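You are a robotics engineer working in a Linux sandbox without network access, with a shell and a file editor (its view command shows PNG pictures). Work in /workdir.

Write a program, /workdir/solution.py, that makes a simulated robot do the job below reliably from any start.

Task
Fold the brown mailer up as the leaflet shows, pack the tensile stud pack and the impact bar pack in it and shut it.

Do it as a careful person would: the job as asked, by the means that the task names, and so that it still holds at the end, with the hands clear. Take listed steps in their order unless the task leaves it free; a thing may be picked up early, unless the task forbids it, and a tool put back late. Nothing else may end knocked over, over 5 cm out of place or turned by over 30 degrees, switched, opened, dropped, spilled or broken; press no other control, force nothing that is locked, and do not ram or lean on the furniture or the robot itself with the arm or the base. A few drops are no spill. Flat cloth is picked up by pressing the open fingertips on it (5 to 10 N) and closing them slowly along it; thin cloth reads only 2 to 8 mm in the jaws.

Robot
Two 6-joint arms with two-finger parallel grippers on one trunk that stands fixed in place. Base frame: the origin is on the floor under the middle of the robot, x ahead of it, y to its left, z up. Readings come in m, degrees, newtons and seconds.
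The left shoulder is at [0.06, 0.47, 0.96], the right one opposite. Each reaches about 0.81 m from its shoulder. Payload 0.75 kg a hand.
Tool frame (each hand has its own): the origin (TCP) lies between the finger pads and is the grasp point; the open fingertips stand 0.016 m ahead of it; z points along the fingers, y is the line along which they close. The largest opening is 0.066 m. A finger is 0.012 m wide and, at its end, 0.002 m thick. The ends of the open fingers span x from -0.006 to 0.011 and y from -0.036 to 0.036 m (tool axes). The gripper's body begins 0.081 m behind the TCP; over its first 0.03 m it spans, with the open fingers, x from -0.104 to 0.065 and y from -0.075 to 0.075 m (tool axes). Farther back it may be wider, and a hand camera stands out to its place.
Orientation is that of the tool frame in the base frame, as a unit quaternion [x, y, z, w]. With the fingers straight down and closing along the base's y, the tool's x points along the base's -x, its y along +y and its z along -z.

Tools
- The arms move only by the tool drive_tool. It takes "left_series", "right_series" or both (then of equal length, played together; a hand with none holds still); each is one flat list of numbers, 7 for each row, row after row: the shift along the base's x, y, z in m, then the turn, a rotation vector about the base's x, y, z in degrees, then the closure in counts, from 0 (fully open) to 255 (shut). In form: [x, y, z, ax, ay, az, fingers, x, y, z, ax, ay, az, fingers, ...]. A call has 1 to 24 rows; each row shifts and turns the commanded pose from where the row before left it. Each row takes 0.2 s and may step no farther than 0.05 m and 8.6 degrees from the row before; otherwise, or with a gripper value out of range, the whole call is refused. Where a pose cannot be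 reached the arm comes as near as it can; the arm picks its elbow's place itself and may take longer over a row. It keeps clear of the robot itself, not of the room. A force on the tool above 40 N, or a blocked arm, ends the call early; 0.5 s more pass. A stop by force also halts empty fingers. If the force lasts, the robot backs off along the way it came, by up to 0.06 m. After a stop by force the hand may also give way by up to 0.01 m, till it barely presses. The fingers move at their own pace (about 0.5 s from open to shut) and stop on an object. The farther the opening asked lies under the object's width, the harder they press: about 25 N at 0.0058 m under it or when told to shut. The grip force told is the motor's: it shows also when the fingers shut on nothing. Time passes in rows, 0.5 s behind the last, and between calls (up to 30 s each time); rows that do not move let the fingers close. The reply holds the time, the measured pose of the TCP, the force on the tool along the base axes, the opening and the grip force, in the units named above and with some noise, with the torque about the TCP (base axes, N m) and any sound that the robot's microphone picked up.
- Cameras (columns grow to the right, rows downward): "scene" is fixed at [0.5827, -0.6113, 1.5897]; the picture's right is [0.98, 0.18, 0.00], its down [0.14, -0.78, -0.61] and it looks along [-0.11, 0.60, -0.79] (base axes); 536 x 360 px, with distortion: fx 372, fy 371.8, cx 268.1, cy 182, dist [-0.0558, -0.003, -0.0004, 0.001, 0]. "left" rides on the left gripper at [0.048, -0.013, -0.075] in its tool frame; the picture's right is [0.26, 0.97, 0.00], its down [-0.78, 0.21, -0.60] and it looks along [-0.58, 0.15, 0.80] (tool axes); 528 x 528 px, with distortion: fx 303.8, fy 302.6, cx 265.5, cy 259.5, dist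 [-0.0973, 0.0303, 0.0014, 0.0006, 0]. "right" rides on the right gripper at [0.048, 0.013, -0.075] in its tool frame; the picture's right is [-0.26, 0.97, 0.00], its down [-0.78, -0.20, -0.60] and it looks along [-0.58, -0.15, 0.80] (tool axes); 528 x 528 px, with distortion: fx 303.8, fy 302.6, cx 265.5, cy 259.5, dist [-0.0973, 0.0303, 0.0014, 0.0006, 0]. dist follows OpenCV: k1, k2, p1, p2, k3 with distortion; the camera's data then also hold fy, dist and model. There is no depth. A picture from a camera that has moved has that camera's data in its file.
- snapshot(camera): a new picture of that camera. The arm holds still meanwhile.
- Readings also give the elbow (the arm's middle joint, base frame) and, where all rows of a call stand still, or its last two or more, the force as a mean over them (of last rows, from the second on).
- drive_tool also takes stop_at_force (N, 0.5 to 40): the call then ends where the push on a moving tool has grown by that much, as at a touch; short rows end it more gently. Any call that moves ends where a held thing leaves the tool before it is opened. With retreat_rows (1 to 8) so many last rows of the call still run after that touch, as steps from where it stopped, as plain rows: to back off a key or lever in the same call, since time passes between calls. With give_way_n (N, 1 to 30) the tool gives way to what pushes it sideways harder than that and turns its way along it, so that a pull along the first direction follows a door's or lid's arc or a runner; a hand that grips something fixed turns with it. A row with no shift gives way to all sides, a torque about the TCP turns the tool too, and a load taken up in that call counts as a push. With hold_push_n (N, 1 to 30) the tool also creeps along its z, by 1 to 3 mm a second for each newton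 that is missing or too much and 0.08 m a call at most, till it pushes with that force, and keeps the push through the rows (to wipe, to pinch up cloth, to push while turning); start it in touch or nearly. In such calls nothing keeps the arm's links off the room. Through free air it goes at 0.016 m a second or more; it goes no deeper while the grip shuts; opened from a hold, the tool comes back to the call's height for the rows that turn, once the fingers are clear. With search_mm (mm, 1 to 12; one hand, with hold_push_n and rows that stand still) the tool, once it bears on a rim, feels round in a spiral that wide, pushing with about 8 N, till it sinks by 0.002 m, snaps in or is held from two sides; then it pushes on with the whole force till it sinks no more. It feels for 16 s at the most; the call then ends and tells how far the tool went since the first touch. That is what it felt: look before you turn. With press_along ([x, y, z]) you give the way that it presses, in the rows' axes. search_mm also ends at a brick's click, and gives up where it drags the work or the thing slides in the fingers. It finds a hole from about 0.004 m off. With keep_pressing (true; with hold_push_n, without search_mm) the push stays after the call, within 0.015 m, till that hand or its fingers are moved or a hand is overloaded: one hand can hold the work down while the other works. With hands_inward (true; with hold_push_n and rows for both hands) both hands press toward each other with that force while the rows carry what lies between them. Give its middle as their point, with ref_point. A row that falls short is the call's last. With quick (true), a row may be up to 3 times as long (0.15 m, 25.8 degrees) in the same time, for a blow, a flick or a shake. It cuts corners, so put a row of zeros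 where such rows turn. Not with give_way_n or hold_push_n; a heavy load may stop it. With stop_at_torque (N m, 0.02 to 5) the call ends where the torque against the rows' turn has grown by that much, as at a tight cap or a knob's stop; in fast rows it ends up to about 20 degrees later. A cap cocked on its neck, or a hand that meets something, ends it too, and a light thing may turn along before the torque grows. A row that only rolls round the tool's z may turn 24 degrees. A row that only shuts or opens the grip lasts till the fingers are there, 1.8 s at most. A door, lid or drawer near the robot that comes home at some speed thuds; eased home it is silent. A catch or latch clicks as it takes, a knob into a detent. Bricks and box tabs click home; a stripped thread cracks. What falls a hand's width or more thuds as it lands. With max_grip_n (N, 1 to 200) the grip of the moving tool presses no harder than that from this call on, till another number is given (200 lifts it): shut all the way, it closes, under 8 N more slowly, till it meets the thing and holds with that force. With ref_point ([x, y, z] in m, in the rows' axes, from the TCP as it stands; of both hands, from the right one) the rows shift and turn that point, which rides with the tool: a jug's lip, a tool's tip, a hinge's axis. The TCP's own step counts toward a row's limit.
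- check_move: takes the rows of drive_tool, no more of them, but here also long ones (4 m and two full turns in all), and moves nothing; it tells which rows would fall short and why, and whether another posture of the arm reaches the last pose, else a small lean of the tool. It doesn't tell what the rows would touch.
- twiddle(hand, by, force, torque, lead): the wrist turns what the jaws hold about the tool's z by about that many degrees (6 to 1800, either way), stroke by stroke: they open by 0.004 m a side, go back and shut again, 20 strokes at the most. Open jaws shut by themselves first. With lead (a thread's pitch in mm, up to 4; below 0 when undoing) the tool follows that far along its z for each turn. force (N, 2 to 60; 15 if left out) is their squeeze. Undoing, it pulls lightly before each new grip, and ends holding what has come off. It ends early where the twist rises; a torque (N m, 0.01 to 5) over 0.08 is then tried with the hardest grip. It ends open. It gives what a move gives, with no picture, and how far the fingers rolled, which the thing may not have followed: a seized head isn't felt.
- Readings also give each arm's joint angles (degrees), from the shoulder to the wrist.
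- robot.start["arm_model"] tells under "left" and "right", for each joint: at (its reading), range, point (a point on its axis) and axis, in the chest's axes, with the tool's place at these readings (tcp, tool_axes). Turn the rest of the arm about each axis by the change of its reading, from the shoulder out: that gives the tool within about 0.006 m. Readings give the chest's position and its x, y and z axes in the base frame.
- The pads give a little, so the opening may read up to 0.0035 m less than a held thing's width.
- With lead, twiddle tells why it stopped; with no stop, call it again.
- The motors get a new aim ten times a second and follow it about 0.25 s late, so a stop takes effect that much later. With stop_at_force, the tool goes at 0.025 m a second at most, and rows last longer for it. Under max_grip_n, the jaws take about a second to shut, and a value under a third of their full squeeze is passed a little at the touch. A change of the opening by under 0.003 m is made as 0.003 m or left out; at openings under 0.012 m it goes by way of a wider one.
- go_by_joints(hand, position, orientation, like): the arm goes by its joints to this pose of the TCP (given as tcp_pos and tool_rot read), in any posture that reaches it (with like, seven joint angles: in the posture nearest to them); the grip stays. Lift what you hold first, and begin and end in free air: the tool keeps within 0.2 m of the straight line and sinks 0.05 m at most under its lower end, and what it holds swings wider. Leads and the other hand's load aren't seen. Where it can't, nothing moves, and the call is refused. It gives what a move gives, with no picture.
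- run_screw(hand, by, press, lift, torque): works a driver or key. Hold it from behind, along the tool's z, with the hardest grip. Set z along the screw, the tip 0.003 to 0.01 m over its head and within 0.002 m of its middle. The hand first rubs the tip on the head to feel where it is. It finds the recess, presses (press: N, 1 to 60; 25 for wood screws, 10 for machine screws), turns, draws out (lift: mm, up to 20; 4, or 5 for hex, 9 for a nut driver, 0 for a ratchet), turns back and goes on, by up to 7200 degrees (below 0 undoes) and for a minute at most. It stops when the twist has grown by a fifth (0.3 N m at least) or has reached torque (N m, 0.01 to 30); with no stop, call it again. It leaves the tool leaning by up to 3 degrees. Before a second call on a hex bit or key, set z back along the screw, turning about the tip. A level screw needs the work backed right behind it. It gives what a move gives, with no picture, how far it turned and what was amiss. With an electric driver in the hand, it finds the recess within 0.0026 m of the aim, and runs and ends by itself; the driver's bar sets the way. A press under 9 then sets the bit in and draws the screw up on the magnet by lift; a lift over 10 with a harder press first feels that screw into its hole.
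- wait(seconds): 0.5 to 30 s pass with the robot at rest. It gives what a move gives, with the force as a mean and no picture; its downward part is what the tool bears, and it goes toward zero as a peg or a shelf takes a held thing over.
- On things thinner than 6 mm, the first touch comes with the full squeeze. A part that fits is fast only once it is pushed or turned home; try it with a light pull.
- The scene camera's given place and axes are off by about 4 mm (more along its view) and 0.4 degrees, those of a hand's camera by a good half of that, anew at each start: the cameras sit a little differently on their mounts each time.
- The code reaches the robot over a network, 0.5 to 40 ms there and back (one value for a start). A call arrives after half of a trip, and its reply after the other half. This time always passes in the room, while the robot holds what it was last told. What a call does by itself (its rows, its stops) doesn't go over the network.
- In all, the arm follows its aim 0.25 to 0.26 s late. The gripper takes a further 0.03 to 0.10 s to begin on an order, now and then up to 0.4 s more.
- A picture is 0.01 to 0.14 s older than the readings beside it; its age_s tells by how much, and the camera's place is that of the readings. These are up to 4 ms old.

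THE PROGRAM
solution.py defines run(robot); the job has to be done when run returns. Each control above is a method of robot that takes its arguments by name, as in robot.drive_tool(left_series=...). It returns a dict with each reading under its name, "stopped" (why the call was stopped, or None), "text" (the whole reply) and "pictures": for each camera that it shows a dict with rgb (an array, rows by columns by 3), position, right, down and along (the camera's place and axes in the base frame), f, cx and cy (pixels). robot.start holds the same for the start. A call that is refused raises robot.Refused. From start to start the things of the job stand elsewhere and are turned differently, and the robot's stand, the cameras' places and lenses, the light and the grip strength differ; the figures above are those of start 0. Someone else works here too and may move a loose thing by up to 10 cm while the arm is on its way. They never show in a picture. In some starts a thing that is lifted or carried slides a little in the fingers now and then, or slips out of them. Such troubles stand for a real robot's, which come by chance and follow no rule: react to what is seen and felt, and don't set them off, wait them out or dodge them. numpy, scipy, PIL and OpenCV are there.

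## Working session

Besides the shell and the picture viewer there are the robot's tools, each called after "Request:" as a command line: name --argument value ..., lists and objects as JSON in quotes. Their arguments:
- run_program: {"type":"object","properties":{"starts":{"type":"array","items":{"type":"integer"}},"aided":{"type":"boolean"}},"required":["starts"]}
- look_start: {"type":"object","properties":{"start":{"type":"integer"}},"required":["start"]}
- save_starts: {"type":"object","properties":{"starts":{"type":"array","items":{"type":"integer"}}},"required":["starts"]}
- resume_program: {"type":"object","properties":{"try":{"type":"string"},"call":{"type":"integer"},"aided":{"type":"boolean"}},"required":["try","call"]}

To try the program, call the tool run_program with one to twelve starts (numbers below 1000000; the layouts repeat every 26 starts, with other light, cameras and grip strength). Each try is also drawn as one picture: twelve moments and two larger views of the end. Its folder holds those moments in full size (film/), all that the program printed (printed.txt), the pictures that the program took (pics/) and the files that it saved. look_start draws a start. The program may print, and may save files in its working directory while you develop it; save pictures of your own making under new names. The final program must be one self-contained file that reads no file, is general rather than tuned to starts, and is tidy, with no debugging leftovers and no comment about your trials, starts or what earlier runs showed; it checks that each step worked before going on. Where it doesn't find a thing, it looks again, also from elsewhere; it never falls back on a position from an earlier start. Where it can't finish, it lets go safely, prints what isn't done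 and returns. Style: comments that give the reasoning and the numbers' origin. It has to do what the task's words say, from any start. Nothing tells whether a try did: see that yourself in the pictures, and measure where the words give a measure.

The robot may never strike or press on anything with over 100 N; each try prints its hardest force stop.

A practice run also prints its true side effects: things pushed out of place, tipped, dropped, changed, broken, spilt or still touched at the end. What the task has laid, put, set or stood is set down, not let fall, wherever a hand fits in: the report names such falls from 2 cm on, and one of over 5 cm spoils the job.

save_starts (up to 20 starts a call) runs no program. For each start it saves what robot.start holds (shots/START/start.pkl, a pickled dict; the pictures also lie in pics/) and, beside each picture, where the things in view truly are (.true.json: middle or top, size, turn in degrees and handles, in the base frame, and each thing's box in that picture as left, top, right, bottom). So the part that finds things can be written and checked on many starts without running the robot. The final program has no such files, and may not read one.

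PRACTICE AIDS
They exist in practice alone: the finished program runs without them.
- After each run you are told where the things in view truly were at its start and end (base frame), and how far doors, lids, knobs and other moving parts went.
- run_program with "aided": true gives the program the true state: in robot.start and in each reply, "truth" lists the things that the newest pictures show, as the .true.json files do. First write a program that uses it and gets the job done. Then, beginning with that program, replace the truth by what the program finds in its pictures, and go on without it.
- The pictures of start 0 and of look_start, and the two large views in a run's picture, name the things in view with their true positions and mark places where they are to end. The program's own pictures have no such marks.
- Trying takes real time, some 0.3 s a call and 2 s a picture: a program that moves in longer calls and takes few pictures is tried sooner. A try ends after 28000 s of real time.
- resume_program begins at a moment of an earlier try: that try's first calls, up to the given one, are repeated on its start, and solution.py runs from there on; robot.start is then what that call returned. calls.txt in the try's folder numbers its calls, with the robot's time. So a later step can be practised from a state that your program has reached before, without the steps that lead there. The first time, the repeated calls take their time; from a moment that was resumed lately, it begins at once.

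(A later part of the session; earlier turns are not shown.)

```bash
cd /workdir; cat dev/geo.py dev/bot.py
```

```text
import numpy as np, cv2, pickle, json
from scipy.spatial.transform import Rotation as Rot
from scipy.optimize import least_squares
np.set_printoptions(precision=2, suppress=True, linewidth=200)
EX,EY,EZ=np.eye(3)
def unit(v):
    v=np.asarray(v,float); return v/np.linalg.norm(v)
def rv(R): return np.degrees(Rot.from_matrix(R).as_rotvec())
def rot(v): return Rot.from_rotvec(np.radians(v)).as_matrix()
def pose(R=np.eye(3),p=(0,0,0)):
    T=np.eye(4); T[:3,:3]=R; T[:3,3]=p; return T
def inv(T): return pose(T[:3,:3].T,-T[:3,:3].T@T[:3,3])
def ap(T,P): return np.asarray(P,float)@T[:3,:3].T+T[:3,3]
def about(p,v):
    R=rot(v); p=np.asarray(p,float); return pose(R,p-R@p)
def frame(z,y):
    z=unit(z); y=np.asarray(y,float); y=unit(y-z*(y@z)); return np.column_stack([np.cross(y,z),y,z])
DOWN=frame([0,0,-1],[0,1,0])

THICK=2.8
def mirror(half): return half+[(-x,y) for x,y in half[::-1]]
def build_panels():
    P={}
    def add(n,parent,hp,d,poly): P[n]=dict(parent=parent,at=np.array([*hp,0.]),axis=np.cross([*d,0.],EZ),out=np.array([*d,0.]),poly=np.array(poly,float))
    add('base',None,(0,0),(1,0),mirror([(98.3,-61.5),(98.3,61.5)]))
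    add('front','base',(0,-61.5),(0,-1),mirror([(95.3,-61.5),(95.3,-120.4),(10.5,-120.4),(9.1,-115.2),(5.3,-111.3)])+[(0,-110)][:0])
    add('back','base',(0,61.5),(0,1),mirror([(95.3,61.5),(95.3,120.6)]))
    add('lid','back',(0,120.6),(0,1),mirror([(87.3,120.6),(87.3,240.1)]))
    add('tuck','lid',(0,240.1),(0,1),mirror([(82.5,240.1),(82.5,270.6),(80.8,279),(76.1,286.2),(68.9,290.9),(60.5,292.6)]))
    for s,k in((-1,'L'),(1,'R')):
        f=lambda poly,t=1:[(s*x,t*y) for x,y in poly]
        ear=[(94.9,64.3),(149,64.3),(152.5,68),(152.5,102.5),(128,116.5),(94.9,118.7)]
        add('fear'+k,'front',(s*94.9,-90),(s,0),f(ear,-1))
        add('bear'+k,'back',(s*94.9,90),(s,0),f(ear))
        add('outer'+k,'base',(s*98.3,0),(s,0),f([(98.3,-63),(157.4,-63),(157.4,63),(98.3,63)]))
        add('top'+k,'outer'+k,(s*157.4,0),(s,0),f([(157.4,-59.7),(164.1,-59.7),(164.1,59.7),(157.4,59.7)]))
        add('inner'+k,'top'+k,(s*164.1,0),(s,0),f([(164.1,-59.7),(221.7,-56.5),(221.7,56.5),(164.1,59.7)]))
        add('wing'+k,'lid',(s*87,180),(s,0),f([(87,123),(100,125),(110,131.5),(120,142.5),(130,157.5),(137.2,173),(137.2,215.8),(87,233.7)]))
    return P
PANELS=build_panels(); NAMES=list(PANELS); HINGES=NAMES[1:]
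SLOTS=[np.array([(s*89.6,t*19.6),(s*93.7,t*19.6),(s*93.7,t*44.8),(s*89.6,t*44.8)]) for s in(-1,1) for t in(-1,1)]
def panel_poses(B,ang):
    T={'base':B}
    for n in HINGES:
        p=PANELS[n]; T[n]=T[p['parent']]@about(p['at'],p['axis']*ang.get(n,0.))
    return T
class Cam:
    def __init__(s,pic):
        s.rgb=pic['rgb']; R=np.column_stack([pic['right'],pic['down'],pic['along']]); U,_,V=np.linalg.svd(R)
        s.T0=pose(U@V,np.array(pic['position'])*1000); s.T=s.T0.copy()
        s.K=np.array([[pic['f'],0,pic['cx']],[0,pic.get('fy',pic['f']),pic['cy']],[0,0,1.]]); s.dist=np.array(pic.get('dist',np.zeros(5)),float)
    def px(s,P):
        Q=ap(inv(s.T),P); z=np.maximum(Q[...,2],1e-3); x=Q[...,0]/z; y=Q[...,1]/z; r=x*x+y*y; k1,k2,p1,p2,k3=s.dist
        r=np.minimum(r,2.5); g=1+k1*r+k2*r*r+k3*r**3
        return np.stack([s.K[0,0]*(x*g+2*p1*x*y+p2*(r+2*x*x))+s.K[0,2],s.K[1,1]*(y*g+p1*(r+2*y*y)+2*p2*x*y)+s.K[1,2]],-1)
    def rays(s,uv):
        q=cv2.undistortPoints(np.asarray(uv,float).reshape(-1,1,2),s.K,s.dist).reshape(-1,2)
        return np.c_[q,np.ones(len(q))]@s.T[:3,:3].T
def flat_samples(step=5.):
    out=[]
    def free(m,n,me):
        q=m+n*1.2
        return not any(cv2.pointPolygonTest(p['poly'].astype(np.float32),tuple(q),True)>-3 for k,p in PANELS.items() if k!=me)
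    for name,p in PANELS.items():
        poly=p['poly']; sg=np.sign(cv2.contourArea(poly.astype(np.float32),True))
        for a,b in zip(poly,np.roll(poly,-1,0)):
            L=np.linalg.norm(b-a); t=(b-a)/L; n=sg*np.array([t[1],-t[0]]); k=max(1,int(L/step))
            for u in (np.arange(k)+.5)/k:
                m=a+u*(b-a)
                if free(m,n,name) and not(name[:5]=='inner' and abs(n[0])>.9 and 18<abs(m[1])<47): out.append((*m,*n))
    for poly in SLOTS:
        sg=-np.sign(cv2.contourArea(poly.astype(np.float32),True))
        for a,b in zip(poly,np.roll(poly,-1,0)):
            L=np.linalg.norm(b-a); t=(b-a)/L; n=sg*np.array([t[1],-t[0]]); k=max(1,int(L/step))
            for u in (np.arange(k)+.5)/k: out.append((*(a+u*(b-a)),*n))
    return np.array(out)
FLAT=flat_samples()
def samp(im,uv): return cv2.remap(im,uv[...,0].astype(np.float32),uv[...,1].astype(np.float32),cv2.INTER_LINEAR,borderMode=cv2.BORDER_REPLICATE)
def fit_flat(c,B,ranges=(40,30,20,12,8,5,3,3),dbg=None):
    im=cv2.GaussianBlur(c.rgb.astype(np.float32),(0,0),0.7); S=im.sum(2)
    red=(im[...,0]-0.5*im[...,1]-0.5*im[...,2]); card=red/(S/3+8)
    h,w=S.shape
    for rg in ranges:
        N=np.c_[FLAT[:,2:],0*FLAT[:,0]]@B[:3,:3].T; P=ap(B,np.c_[FLAT[:,:2],0*FLAT[:,0]])
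        side=np.einsum('ij,ij->i',c.T[:3,3]-P,N)>0
        P=P+np.where(side,-1,1)[:,None]*THICK/2*B[:3,2]
        u=c.px(P); t=c.px(P+np.cross(N,B[:3,2]))-u; t/=np.linalg.norm(t,axis=1)[:,None]; n=np.c_[t[:,1],-t[:,0]]
        n*=np.sign(np.einsum('ij,ij->i',c.px(P+N)-u,n))[:,None]
        o=np.arange(-rg-3,rg+3.01,.5); U=u[:,None]+o[None,:,None]*n[:,None]
        pc=samp(card,U); pr=samp(red if rg<6 else card,U); ps=samp(S,U)
        g=pr[:,:-2]-pr[:,2:]; ok=(pc[:,:-12]>0.17)&(pc[:,12:]<0.1)&(ps[:,12:]>0.28*ps[:,:-12])
        g=g[:,5:-5]*ok; k=g.argmax(1); i=np.arange(len(k)); kk=np.clip(k,1,g.shape[1]-2)
        gw=np.stack([g[i,kk-1],g[i,kk],g[i,kk+1]],1); d=o[6:-6][kk]+.5*np.clip((gw[:,0]-gw[:,2])/(2*(gw[:,0]-2*gw[:,1]+gw[:,2])-1e-9),-1,1)
        good=(g[i,k]>0)&(u>4).all(1)&(u[:,0]<w-5)&(u[:,1]<h-5)
        Pg,ng,tg=P[good],n[good],u[good]+d[good,None]*n[good]; T=c.T.copy()
        def res(x):
            c.T=pose(rot(x[3:])@T[:3,:3],T[:3,3]+x[:3])
            return np.r_[np.einsum('ij,ij->i',c.px(Pg)-tg,ng),(c.T[:3,3]-c.T0[:3,3])/10*rg/5,rv(c.T[:3,:3]@c.T0[:3,:3].T)/4*rg/5]
        r=least_squares(res,np.zeros(6),loss='cauchy',f_scale=max(.5,rg/6)); e=res(r.x)[:-6]
    if dbg is not None:
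        v=c.rgb[:,:,::-1].copy()
        for q in np.clip(c.px(P),-9,999): cv2.circle(v,(int(round(q[0])),int(round(q[1]))),0,(255,0,0),-1)
        for q,ee in zip(tg,e): cv2.circle(v,(int(round(q[0])),int(round(q[1]))),1,(0,255,0) if abs(ee)<1 else (0,0,255),-1)
        dbg.append(v)
    return (abs(e)<1).sum(),np.median(abs(e)),(P[good],ng,tg,e,good)
class Chain:
    def __init__(s,m,chest=(0,0,960.)):
        j=[0,1,3,4,5,6]; s.at=np.array(m['at'])[j]; s.lim=np.array(m['range'])[j]
        s.pt=np.array(m['point'])[j]*1000+chest; s.ax=np.array([unit(m['axis'][k]) for k in j])
        U,_,V=np.linalg.svd(np.array(m['tool_axes']).T); s.T0=pose(U@V,np.array(m['tcp'])*1000+chest)
    def fk(s,q,full=False):
        T=np.eye(4); pts=[]; axs=[]
        for p,a,d in zip(s.pt,s.ax,q-s.at):
            pts.append(ap(T,p)); axs.append(T[:3,:3]@a); T=T@about(p,a*d)
        return (T@s.T0,np.array(pts),np.array(axs)) if full else T@s.T0
    def jac(s,q):
        T,p,a=s.fk(q,True); return T,np.vstack([np.cross(a,T[:3,3]-p).T*np.pi/180,a.T])
    def ik(s,T,q):
        q=np.array(q,float)
        for _ in range(60):
            A,J=s.jac(q); e=np.r_[(T-A)[:3,3],rv(T[:3,:3]@A[:3,:3].T)]
            if abs(e).max()<1e-3: break
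            d=np.linalg.solve(J.T@J+1e-4*np.eye(6),J.T@e); q+=d/max(1,abs(d).max()/15)
        return q,abs(e).max()
    def grav(s,q):
        T,p,a=s.fk(q,True); u=unit(p[2]-p[1])
        L=[(p[1]+226*u-24*np.cross(a[1],u),.8,1),(p[2]+(p[4]-p[2])*.49,1.11,2),(ap(T,[0,0,-106]),1.12,5)]
        return sum(np.einsum('ij,ij->i',np.cross(c-p,-EZ*9.81e-3*m),a)*(np.arange(6)<=last) for c,m,last in L)
HANDS=('left','right'); JI=[0,1,3,4,5,6]
SHORT={'front wall':'front','back wall':'back','lid':'lid','tuck flap':'tuck'}
for s_,k_ in(('left','L'),('right','R')):
    SHORT.update({s_+' front ear':'fear'+k_,s_+' back ear':'bear'+k_,s_+' outer wall':'outer'+k_,s_+' wall top':'top'+k_,s_+' inner wall':'inner'+k_,s_+' lid wing':'wing'+k_})
TIP=np.array([4.5,0,16.]); DELTA=np.array([.2,.85,.55,.25,.15,.4])
KP=np.array([1.45,4.6,4.3,.5,1.25,.2])
SH={'left':np.array([60,470,960.]),'right':np.array([60,-470,960.])}
LOGF=open('log.txt','w')
def log(*a): print(*a,file=LOGF,flush=True)
def interp(A,B,u): return pose(rot(rv(B[:3,:3]@A[:3,:3].T)*u)@A[:3,:3],A[:3,3]+u*(B-A)[:3,3])
def at(p,z,y,tip=TIP):
    R=frame(z,y); return pose(R,np.asarray(p,float)-R@tip)
def dirn(az,el):
    a,e=np.radians([az,el]); return np.array([np.cos(a)*np.cos(e),np.sin(a)*np.cos(e),-np.sin(e)])
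def cnt(w): return float(np.clip(255*(1-w/66),0,255))
def hor(az): return dirn(az,0)
SAG=np.array([0,.118,.132,.36,.36,0]); F0=np.array([.305,.219,.391,.111,.096,.324]); F1=np.array([0,.4,.11,.3,.26,0])
class Stop(Exception): pass
class Arm:
    pt=TIP
    def __init__(s,h,st):
        s.h=h; s.ch=Chain(st['arm_model'][h]); s.off=np.zeros(6); s.s=np.zeros(6); s.read(st)
        s.cmd=s.Tr.copy(); s.qd=s.q.copy(); s.qc=s.q.copy(); s.g=0; s.HE=inv(s.Tr)@Cam(st['pictures'][h]).T0; s.he=np.eye(4)
        s.x=np.c_[np.zeros(6),np.ones(6)]; s.P=np.tile(np.diag([.2**2,.15**2]),(6,1,1)); s.f=np.zeros(3); s.qh=s.q.copy(); s.run=np.zeros(6); s.way=0.; s.fr=F0
    def read(s,r):
        h=s.h; s.Tr=pose(Rot.from_quat(r[h+'_tool_rot']).as_matrix(),np.array(r[h+'_tcp_pos'])*1000)
        q=np.array(r[h+'_joint angles'])[JI]; A,J=s.ch.jac(q); W=np.array([10,10,10,15,15,15.])
        e=np.r_[(s.Tr-A)[:3,3],rv(s.Tr[:3,:3]@A[:3,:3].T)]*W; J=J*W[:,None]
        s.q=q+np.linalg.solve(J.T@J+900*np.eye(6),J.T@e); s.F=np.array(r[h+'_contact_force']); s.w=r[h+'_grip_width']*1000
    @property
    def T(s): return s.ch.fk(s.q+s.off)
    @property
    def width(s): return 66*(1-s.g/255)
    @property
    def goal(s): return s.ch.fk(s.qd+s.off)
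    @property
    def force(s):
        T,p,a=s.ch.fk(s.q+s.off,True); J=np.cross(a,ap(T,s.pt)-p)/1000; W=1/(KP*np.array([.15,.5,.4,.3,.25,.3]))
        return s.f+np.linalg.lstsq(J*W[:,None],KP*(s.qd-s.q)*W,rcond=None)[0]
    def row(s,T):
        q,e=s.ch.ik(T,s.qd+s.off); q=q-s.off
        if e>.5 or (q<s.ch.lim[:,0]+1).any() or (q>s.ch.lim[:,1]-1).any(): raise RuntimeError(f'{s.h} unreachable {T[:3,3]} {q} {e}')
        return s.rowq(q)
    def rowq(s,q):
        d=q-s.qh; mv=abs(d)>[.03,.03,.04,.1,.1,.2]; sg=np.where(mv,np.sign(d),s.s)
        s.run=np.where(sg==s.s,s.run,0)+abs(d)*mv; s.s=sg; s.qh=np.where(mv,q,s.qh); s.way+=abs(q-s.qd)[:5].max(); s.qd=q; return s.send()
    def send(s):
        T,p,a=s.ch.fk(s.qd+s.off,True); push=np.einsum('ij,j->i',np.cross(a,ap(T,s.pt)-p),s.f)/1000/KP
        sag=-SAG*s.ch.grav(s.qd+s.off); s.fr=s.s*(F0+F1*abs(sag+push*SAG*KP))
        s.qc=s.qd+sag+s.x[:,0]+s.fr*s.x[:,1]+push; C=s.ch.fk(s.qc); r=[*((C-s.cmd)[:3,3]/1000),*rv(C[:3,:3]@s.cmd[:3,:3].T),s.g]; s.cmd=C; return r
    def learn(s):
        A,G=s.T,s.goal; e=np.linalg.norm(ap(A,TIP)-ap(G,TIP)); er=np.linalg.norm(rv(A[:3,:3]@G[:3,:3].T))
        if e>4 or er>1.8: log('resync',s.h,round(e,1),round(er,1)); s.cmd=s.ch.fk(s.qc+s.q-s.qd); s.qh=s.q.copy(); s.run*=0; return
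        s.P[:,0,0]+=min(s.way,60)*.0005+.0002; s.way=0.
        for j in np.where(s.run>.3)[0]:
            H=np.array([1,s.fr[j]]); K=s.P[j]@H/(H@s.P[j]@H+[.09,.1,.15,.2,.17,.22][j]**2); s.x[j]+=K*np.clip(s.qd[j]-s.q[j],-.8,.8); s.P[j]-=np.outer(K,H@s.P[j])
        s.qh=s.q.copy(); s.run*=0
class Bot:
    holder=None; things={}; clicks=0
    def __init__(s,robot,state=None):
        s.r=robot; s.truth={}; s.ang={}; s.shots=[]; s.hist=[]; s.errs=[]; s.n=0; s.states={}
        if state: s.A,s.n,s.truth,s.ang,s.B0,s.holder=(*state,None)[:6]
        else: s.A={h:Arm(h,robot.start) for h in HANDS}
        s.L,s.R=s.A['left'],s.A['right']; s.take(robot.start,0)
    def take(s,r,n=1):
        s.n+=n
        if 'left_tcp_pos' in r:
            for a in s.A.values(): a.read(r)
        s.fresh=[]
        for t in r.get('truth',[]):
            s.truth[t['name']]=t; k=SHORT.get(t['name'][13:])
            if k: s.ang[k]=t['now']; s.fresh.append(k)
        odd=[l for l in r['text'].split('\n') if not any(k in l for k in('stops so far','time:','_tcp_pos','_tool_rot','_contact_force','_mean force','_ft_torque','_grip_','_joint angles','_elbow','joints allow','chest ','taken'))]
        s.clicks+=sum(l.count('click') for l in r['text'].split('\n') if l.startswith('heard'))
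        if odd and n: log('  ODD',s.n,odd)
        return r
    def mark(s,name):
        s.states[name]=pickle.dumps(([dict(vars(a),ch=vars(a.ch)) for a in s.A.values()],s.n,s.truth,s.ang,s.B0,s.holder)); pickle.dump(s.states,open('states.pkl','wb')); log('MARK',name,'call',s.n)
    @staticmethod
    def restore(robot,run,name):
        D,*rest=pickle.loads(pickle.load(open(f'/workdir/runs/{run}/states.pkl','rb'))[name]); A={}
        for d in D:
            a=Arm.__new__(Arm); vars(a).update(d); a.ch=Chain.__new__(Chain); vars(a.ch).update(d['ch']); A[a.h]=a
        return Bot(robot,(A,*rest))
    def B(s):
        m=s.truth['brown mailer']; c=np.array(m['centre'])*1000+[0,0,.4]; return pose(rot([0,0,m['yaw']]),c)
    def snap(s,c):
        r=s.take(s.r.snapshot(camera=c)); cam=Cam(r['pictures'][c])
        if c in s.A: a=s.A[c]; cam.q=a.q.copy(); cam.T=a.T@a.he@a.HE
        return cam
    def drive(s,rows,**kw):
        A=np.array(list(rows.values()),float); k=np.maximum(np.linalg.norm(A[...,:3],axis=2)/.049,np.linalg.norm(A[...,3:6],axis=2)/8.5).max(0).astype(int)+1
        A[...,:6]/=k[:,None]; rows=dict(zip(rows,np.repeat(A,k,1))); n=k.sum()
        for i in range(0,n,24):
            r=s.take(s.r.drive_tool(**{h+'_series':[float(x) for row in rr[i:i+24] for x in row] for h,rr in rows.items()},**kw))
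            if 'out of reach' in r['text']: raise Stop()
            if r['stopped']:
                log('STOP',s.n,r['stopped'])
                if 'held thing' in r['stopped']:
                    for h in rows: a=s.A[h]; a.qd=a.q.copy(); a.qh=a.q.copy(); a.run*=0; a.send()
                    return r
                for a in s.A.values(): a.cmd=a.Tr.copy(); a.qd=a.q.copy(); a.qh=a.q.copy(); a.f=np.zeros(3); a.run*=0
                raise Stop()
        for h in rows: a=s.A[h]; s.hist.append((s.n,h,a.qc.copy(),a.qd.copy(),a.q.copy(),a.s.copy()))
        return r
    def go(s,left=None,right=None,v=150.,w=30.,hold=0,g={},free=True,**kw):
        P={h:[t if isinstance(t,tuple) else (t,None,None) for t in (T if isinstance(T,list) else [T])] for h,T in(('left',left),('right',right)) if T is not None}
        m=max(len(p) for p in P.values()); P={h:p+[p[-1]]*(m-len(p)) for h,p in P.items()}; rows={h:[] for h in P}
        for h in P: s.A[h].g=g.get(h,s.A[h].g)
        for k in range(m):
            S={h:s.A[h].goal for h in P}
            n=max(1,*[int(np.ceil(max(np.linalg.norm(ap(P[h][k][0],TIP)-ap(S[h],TIP))/v,np.linalg.norm(rv(P[h][k][0][:3,:3]@S[h][:3,:3].T))/w)*5-1e-6)) for h in P])
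            for h in P:
                a=s.A[h]; T,f,wd=P[h][k]; f0,g0=a.f,a.g; E=pose(p=a.pt)
                for u in (np.arange(n)+1)/n:
                    if f is not None: a.f=f0+u*(s.B0[:3,:3]@np.array(f,float)-f0)
                    if wd is not None: a.g=g0+u*(cnt(wd)-g0)
                    rows[h].append(a.row(interp(S[h]@E,T@E,u)@inv(E)))
                    if s.holder and s.holder[0] not in P:
                        o=s.A[s.holder[0]]; o.f=-EZ*s.holder[1]-.7*a.f*[1,1,0]; rows.setdefault(o.h,[]).append(o.send())
        for h in rows: rows[h]+=[[0]*6+[s.A[h].g]]*hold
        r=s.drive(rows,**kw)
        if free:
            for h in P: a=s.A[h]; s.errs.append(ap(a.T,TIP)-ap(a.goal,TIP)); a.learn()
        return r
    def settle(s,*hands,tol=1.2,n=3):
        for _ in range(n):
            H=[h for h in hands if np.linalg.norm(ap(s.A[h].T,TIP)-ap(s.A[h].goal,TIP))>tol]
            if not H: break
            s.drive({h:[s.A[h].rowq(s.A[h].qd)] for h in H})
            for h in H: a=s.A[h]; a.run+=.3*(a.run>0); a.learn()
    def sync(s,h):
        a=s.A[h]; T=pose(p=[0,0,10])@a.Tr; s.take(s.r.go_by_joints(hand=h,position=[float(x) for x in T[:3,3]/1000],orientation=[float(x) for x in Rot.from_matrix(T[:3,:3]).as_quat()]))
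        a.cmd=T; a.qd=a.q.copy(); a.qh=a.q.copy()
    def press(s,h,f,n=3):
        a=s.A[h]; f0=a.f; rows=[]
        for k in range(n): a.f=f0+(s.B0[:3,:3]@np.array(f,float)-f0)*(k+1)/n; rows.append(a.send())
        return s.drive({h:rows})
    def grip(s,h,g,n=3,**kw):
        s.A[h].g=g; return s.drive({h:[[0]*6+[g]]*n},**kw)
    def tip(s,h,tip=None): return ap(inv(s.B0)@s.A[h].T,s.A[h].pt if tip is None else tip)
    def say(s,tag,*names,hands=HANDS):
        m=s.truth['brown mailer']; d=ap(inv(s.B0),np.array(m['centre'])*1000)
        log(s.n,tag,*[f'{h[0]} tip {s.tip(h).round(1)} err {(s.tip(h)-ap(inv(s.B0)@s.A[h].goal,s.A[h].pt)).round(1)} P {(s.B0[:3,:3].T@s.A[h].force).round(1)}' for h in hands],'raw',*[round(np.linalg.norm(a.F)) for a in s.A.values()],'box',d.round(0),m['yaw'],m['tilt'],*[f"{n}={s.ang.get(n)}{'' if n in s.fresh else '?'}" for n in names])
    def calibrate(s,h,views):
        a=s.A[h]; B=s.B0; D=[]
        for T in views:
            s.go(**{h:T},hold=3); c=s.snap(h); n,e,(P,ng,tg,ee,_)=fit_flat(c,B); k=abs(ee)<1.2
            log('cal',h,n,round(e,2),a.q.round(0))
            if n>60 and e<.45: D.append((c,P[k],ng[k],tg[k]))
            def res(x):
                o=[]
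                for c,P,n,t in D:
                    c.T=a.ch.fk(c.q+x[:6])@pose(rot(x[9:12]),x[6:9])@a.HE; o.append(np.einsum('ij,ij->i',c.px(P)-t,n))
                return np.r_[np.concatenate(o)/3,x[:6]/[1,1,1,3,3,3],x[6:9]/1.5,x[9:12]/.2]
            if D:
                r=least_squares(res,np.zeros(12)); a.off=r.x[:6]; a.he=pose(rot(r.x[9:]),r.x[6:9]); log('  ',r.x,'rms',(3*r.fun[:-12].std()).round(2))
def calib_views(b,h):
    B=b.B0; out=[]
    for pb,tilt,lean,roll in ([((20,10,200),0,0,0),((40,0,130),-10,20,40),((20,-30,130),15,-20,-30),((-20,40,110),25,5,-70)] if h=='left' else [((0,-30,200),10,0,0),((0,-70,130),30,20,50),((30,-60,130),30,-20,-50),((0,-30,130),35,5,80)]):
        p=ap(B,pb); d=unit((p-SH[h])*[1,1,0]); side=np.cross(EZ,d)
        for t in range(tilt,70,5):
            T=pose(rot(-side*t+d*lean)@frame(-EZ,side)@rot([0,0,roll]),p); q,e=b.A[h].ch.ik(T,[50,30,70,0,60,0])
            if e<.1 and q[2]>40: break
        out.append(T)
    return out
PARK={'left':pose(DOWN,[330,300,1020]),'right':pose(DOWN,[330,-300,1020])}
def begin(robot):
    b=Bot(robot); b.B0=b.B(); b.sync('left'); b.sync('right'); b.go(**PARK)
    for h in HANDS: b.calibrate(h,calib_views(b,h)); b.go(**{h:PARK[h]})
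    b.snap('scene'); b.mark('cal'); return b
```

```bash
cd /workdir; cat dev/plan2.py
```

```text
def spin(axis,deg):
    K=np.cross(np.eye(3),axis); t=np.radians(deg)[...,None,None]; return np.eye(3)+np.sin(t)*K+(1-np.cos(t))*(K@K)
def arc(c,r,th,out,up=EZ,off=0.):
    t=np.radians(th); e=np.cos(t)*out+np.sin(t)*up; n=np.sin(t)*out-np.cos(t)*up; return np.asarray(c,float)+r*e+off*n
def place(x,y,yaw): return pose(rot([0,0,yaw]),[x,y,741.4])
class Reach:
    def __init__(s,ch):
        T,p,a=ch.fk(np.zeros(6),True); s.ch=ch; s.S=p[1]; s.a=a; s.R0=T[:3,:3]; s.w=ap(inv(T),p[4]); s.er=np.cross(a[1],EZ)
        s.L=np.linalg.norm([p[2]-p[1],p[4]-p[2]],axis=1); s.p0=[np.arctan2(-d[2],d@s.er) for d in(p[2]-p[1],p[4]-p[2])]
        s.E=np.column_stack([a[3],a[4],np.cross(a[3],a[4])])
    def __call__(s,T):
        W=T[:,:3,:3]@s.w+T[:,:3,3]; d=W-s.S; x,y=d@s.er,d@s.a[1]; az=np.degrees(np.arctan2(y,x)); r=np.hypot(x,y); D=np.hypot(r,d[:,2]); l1,l2=s.L
        pit=np.arctan2(-d[:,2],r); p1=pit-np.arccos(np.clip((D*D+l1*l1-l2*l2)/(2*D*l1),-1,1)); p2=pit+np.arccos(np.clip((D*D+l2*l2-l1*l1)/(2*D*l2),-1,1))
        q2=np.degrees(p1-s.p0[0]); q23=np.degrees(p2-s.p0[1]); A=spin(EZ,az); M=s.E.T@np.swapaxes(A@spin(s.a[1],q23),1,2)@T[:,:3,:3]@s.R0.T@s.E
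        q=np.column_stack([az*s.a[0][2],q2,q23-q2,*np.degrees([np.arctan2(M[:,1,0],-M[:,2,0]),np.arccos(np.clip(M[:,0,0],-1,1)),np.arctan2(M[:,0,1],M[:,0,2])])])
        elbow=s.S+l1*(np.cos(p1)[:,None]*(A@s.er)-np.sin(p1)[:,None]*EZ)
        return q,W,elbow,l1+l2-D
FINGER=np.array([(4.5,1.5,12,4),(4.5,4,-2,9),(2,9,-22,15),(-12,13,-46,15),(12,13,-46,15),(0,13,-66,20)],float)
BODY=np.array([(0,y,-88,24) for y in(-56,-20,20,56)]+[(48,0,-77,22),(-45,0,-108,30),(-78,0,-108,30),(0,0,-120,34),(0,0,-160,36),(0,0,-200,36)],float)
FOREARM=np.array([.17,.34,.5,.67,.84,1]); RAD=np.r_[FINGER[:,3],FINGER[:,3],BODY[:,3],[32]*6]; NF=2*len(FINGER)
BOXES=np.array([(0,0,-87.5,25,75,12.5),(45,0,-77,20,28,15),(-64.5,0,-110,39.5,28,29.5),(0,0,-165,32,36,65)],np.float32)
CORNERS=np.array([(x,y,16.) for x in(0,9.5) for y in(-2,2)])
def balls(a,T,w):
    q,W,E,slack=Reach(a.ch)(T); F=FINGER[:,:3]+[0,w/2,0]; C=np.vstack([F,F*[1,-1,1],BODY[:,:3]])
    return np.concatenate([C@np.swapaxes(T[:,:3,:3],1,2)+T[:,None,:3,3],W[:,None]+(E-W)[:,None]*FOREARM[:,None]],1),q,slack
def gap_box(P,T,half,rad=RAD):
    d=abs((P-T[:3,3])@T[:3,:3])-half; return np.linalg.norm(np.maximum(d,0),axis=-1)+np.minimum(d.max(-1),0)-rad
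def hand_gaps(T,w,P):
    """least distances of the points P from the fingers and from the gripper's body, for each pose"""
    if not len(P): return np.full((2,len(T)),99.)
    P=P[np.linalg.norm(P-T[:,:3,3].mean(0),axis=1)<290]
    if not len(P): return np.full((2,len(T)),99.)
    R=T[:,:3,:3].astype(np.float32); P=(P-T[0,:3,3]).astype(np.float32); o=np.einsum('ni,nij->jn',T[:,:3,3]-T[0,:3,3],T[:,:3,:3]).astype(np.float32)
    x,y,z=[R[:,:,k]@P.T-o[k][:,None] for k in range(3)]; y=abs(y); t=y-np.float32(w/2); a=16-z; f=np.maximum(-t,-a)
    for g in((t-2-.39*a)/1.073,(x-10-.27*a)/1.036,(-x-.5-.42*a)/1.085,np.maximum(t,abs(x))-27,a-97): np.maximum(f,g,out=f)
    body=np.min([np.maximum(np.maximum(abs(x-c[0])-c[3],y-c[4]),abs(z-c[2])-c[5]).min(1) for c in BOXES],0)
    return np.array([f.min(1),body])
def panel_points(poly,step=7.,grid=16.):
    P=[a+(b-a)*u for a,b in zip(poly,np.roll(poly,-1,0)) for u in np.arange(0,1,1/np.ceil(np.linalg.norm(b-a)/step))]; lo,hi=poly.min(0),poly.max(0)
    P+=[(x,y) for x in np.arange(lo[0]+grid/2,hi[0],grid) for y in np.arange(lo[1]+grid/2,hi[1],grid) if cv2.pointPolygonTest(poly.astype(np.float32),(x,y),True)>4]
    return np.c_[P,np.zeros(len(P))]
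CLOUD={n:panel_points(p['poly']) for n,p in PANELS.items()}
def card(B,ang,names=HINGES):
    T=panel_poses(np.eye(4),ang); P=np.vstack([np.zeros((0,3))]+[ap(T[n],CLOUD[n]) for n in names]); return ap(B,P[P[:,2]>4])
PLATE=(pose(p=[30,0,810]),np.array([150,600,20.]))
EASY=dict(reach=30,limit=12,wrist=20,plate=25,table=15,things=25,hands=35,body=25,finger=9,touch=12)
def penalty(m): return sum(10*(np.maximum(1-v/EASY[k],0))**2+100*(v<0) for k,v in m.items())
def margins(b,h,T,w,cloud,touch=(),avoid=None,keep=None,things=None):
    a=b.A[h]; P,q,slack=balls(a,T,w); lim=a.ch.lim; qq=q-a.off
    m=dict(reach=slack-12,limit=np.minimum(qq-lim[:,0],lim[:,1]-qq).min(1)-3,wrist=q[:,4]-10,plate=gap_box(P,*PLATE).min(1)-3,table=(P[:,NF:,2]-RAD[NF:]).min(1)-b.B0[2,3])
    things=list(b.things.values()) if things is None else things
    if things: m['things']=np.min([gap_box(P,*t).min(1) for t in things],0)
    k=np.arange(len(T))
    def prune(n):
        nonlocal k,m,P
        if keep is not None and len(k)>n: i=np.argsort(penalty(m)+keep[k])[:n]; k=k[i]; P=P[i]; m={n_:v[i] for n_,v in m.items()}
    prune(1500)
    if avoid is None: o=b.A[OTHER[h]]; avoid=swept(o,[(o.goal,o.width)])
    if len(avoid):
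        Q=P.reshape(-1,3); d=np.sqrt(np.maximum((Q*Q).sum(1)[:,None]+(avoid[:,:3]**2).sum(1)-2*Q@avoid[:,:3].T,0))-avoid[:,3]; m['hands']=(d.min(1).reshape(len(P),-1)-RAD).min(1)
    prune(900); f,body=hand_gaps(T[k],w,cloud)-1.4; ft,bt=hand_gaps(T[k],w,touch)-1.4
    m.update(finger=f,body=np.minimum(body,bt)-2,touch=ft+12)
    return m,q[k],k
OTHER=dict(left='right',right='left')
def swept(a,poses):
    S=np.vstack([np.c_[balls(a,T[None],w)[0][0],RAD] for T,w in poses]); return S[np.unique(np.round(S/[14,14,14,6]),axis=0,return_index=True)[1]]
def all_orientations(top=72,step=9,roll=15):
    R=[]
    for l in range(0,top+1,step):
        n=max(1,round(360*np.sin(np.radians(l))/step))
        for az in np.arange(n)*360/n: R.append(rot(hor(az+90)*l)@spin(EZ,np.arange(0,360,roll))@DOWN)
    return np.concatenate(R)
ANY=all_orientations()
def tilted(out,lean,side,flip): return rot(np.cross(EZ,out)*lean)@rot(out*side)@frame(-EZ,out*flip)
class At:
    """one waypoint with its choice of tool orientations, in the box frame"""
    def __init__(s,p,R=ANY,w=0.,pt=TIP,n=None,cost=0.,ang={},touch=(),skip=(),back=0.,f=(0,0,0),things=None,B=None):
        s.R=R=np.asarray(R); s.w=w; s.ang=ang; s.touch=touch; s.skip=skip; s.f=np.asarray(f,float); s.things=things; s.cost=cost+np.zeros(len(R)); s.pt=np.broadcast_to(np.asarray(pt,float),(len(R),3))
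        s.p=np.asarray(p,float)-back*R[:,:,2]
        if n is not None: s.p=s.p-np.outer((np.einsum('nij,kj,i->nk',R,CORNERS-TIP,n)).max(1),n)
        s.T=np.tile(np.eye(4),(len(R),1,1)); s.T[:,:3,:3]=R; s.T[:,:3,3]=s.p-np.einsum('nij,nj->ni',R,s.pt); s.B=B
class Way:
    """the chosen pose of a waypoint"""
    def __init__(s,at,i,B): s.T=B@at.T[i]; s.R=at.R[i]; s.p=at.p[i]; s.pt=at.pt[i]; s.w=at.w; s.f=at.f; s.ang=at.ang; s.i=i
def plan(b,h,S,tag='',avoid=None,extra=(),turn=30.,stiff=1.,strict=True,same=False):
    """the chain of orientations through the waypoints S that keeps best clear and turns least"""
    def scene(s):
        B=b.B0 if s.B is None else s.B; ang={**b.ang,**s.ang}; names=[n for n in HINGES if n not in s.touch and n not in s.skip]
        return B,np.vstack([card(B,ang,names),*extra]),card(B,ang,s.touch)
    C=[scene(s) for s in S]; L=[]; picks=[]
    if same:
        bound=sum(penalty(margins(b,h,B@s.T,s.w,(),(),(),None,s.things)[0])+s.cost for s,(B,_,_) in zip(S,C)); order=np.argsort(bound); total=np.inf
        for k in np.array_split(order,len(order)//400+1):
            if bound[k[0]]>=min(total,150) and picks: break
            M=[margins(b,h,B@s.T[k],s.w,cloud,touch,avoid,None,s.things) for s,(B,cloud,touch) in zip(S,C)]; c=sum(penalty(m)+s.cost[k] for s,(m,_,_) in zip(S,M)); i=c.argmin()
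            if c[i]<total: total=c[i]; picks=[(k[i],q[i],{n:v[i] for n,v in m.items()}) for m,q,_ in M]
    else:
        for s,(B,cloud,touch) in zip(S,C):
            m,q,k=margins(b,h,B@s.T,s.w,cloud,touch,avoid,s.cost,s.things); c=penalty(m)+s.cost[k]; R=s.R[k].reshape(-1,9); prev=None
            if L:
                c0,q0,R0=L[-1][:3]; d=np.degrees(np.arccos(np.clip((R@R0.T-1)/2,-1,1))); dq=np.max([abs(q[:,j,None]-q0[:,j]) for j in(3,5)],0)
                t=c0+200*(dq>60)+stiff*(d/12)**2+(dq/40)**2+200*(d>turn); prev=t.argmin(1); c=c+t.min(1)
            L.append((c,q,R,prev,k,m))
        i=L[-1][0].argmin(); total=L[-1][0][i]
        for c,q,R,prev,k,m in L[::-1]:
            picks.insert(0,(k[i],q[i],{n:v[i] for n,v in m.items()})); i=i if prev is None else prev[i]
    out=[]; low={}
    for s,(B,_,_),(i,q,m) in zip(S,C,picks):
        out.append(Way(s,i,B)); out[-1].q=q; out[-1].low={n:round(v) for n,v in m.items() if v<EASY[n]*.6}
        for n,v in m.items(): low[n]=min(low.get(n,99),v)
    b.last=total; b.low={k:round(v) for k,v in low.items() if v<EASY[k]*.6}
    if tag: log('plan',tag,h,round(total),b.low)
    if strict and total>=100+10*len(S): raise Stop()
    return out
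def travel(b,h,T,w=None,v=45.,extra=()):
    a=b.A[h]; rc=Reach(a.ch); q0=a.qd+a.off; q1=a.ch.ik(T,rc(T[None])[0][0])[0]; cloud=np.vstack([card(b.B0,b.ang),*extra]); w0=a.width; w=w0 if w is None else w; best=None
    def lifted(T,z,pull):
        p=T[:3,3]; return rc(pose(T[:3,:3],p+[0,0,z]+pull*unit((SH[h]-p)*[1,1,0]))[None])[0][0]
    for cost,z,pull in((0,0,0),(1,60,0),(2,60,80),(2.5,130,40),(3,130,140),(4,200,120),(4.5,60,200),(5,260,200)):
        K=[q0,q1] if z==0 else [q0,lifted(a.goal,z,pull),lifted(T,z,pull),q1]; Q=[]
        for qa,qb in zip(K,K[1:]):
            n=int(np.ceil((abs(qb-qa)*[1.9,1.9,1.5,1.2,1.2,1]).max()/(v/5)*1.3+1e-6)); Q+=list(qa+(qb-qa)*((np.arange(n)+1)/n)[:,None])
        m,*_=margins(b,h,np.array([a.ch.fk(q) for q in Q]),max(w,w0),cloud); m['body']=np.minimum(m['body'],m.pop('finger')); m['floor']=0*m['body']; del m['floor']; c=penalty(m).max()+cost
        if not best or c<best[0]: best=(c,Q,m)
        if best[0]<=cost+.5: break
    if best[0]>8: log('travel',h,{k:round(x.min()) for k,x in best[2].items() if x.min()<EASY[k]*.6})
    a.g=cnt(w); rows=[]
    for q in best[1]:
        q=q-a.off; A,C=a.ch.fk(a.qd),a.ch.fk(q); n=int(max(np.linalg.norm((A-C)[:3,3])/40,np.linalg.norm(rv(A[:3,:3].T@C[:3,:3]))/7))+1; qa=a.qd
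        rows+=[a.rowq(qa+(q-qa)*(k+1)/n) for k in range(n)]
    b.drive({h:rows}); a.learn()
```

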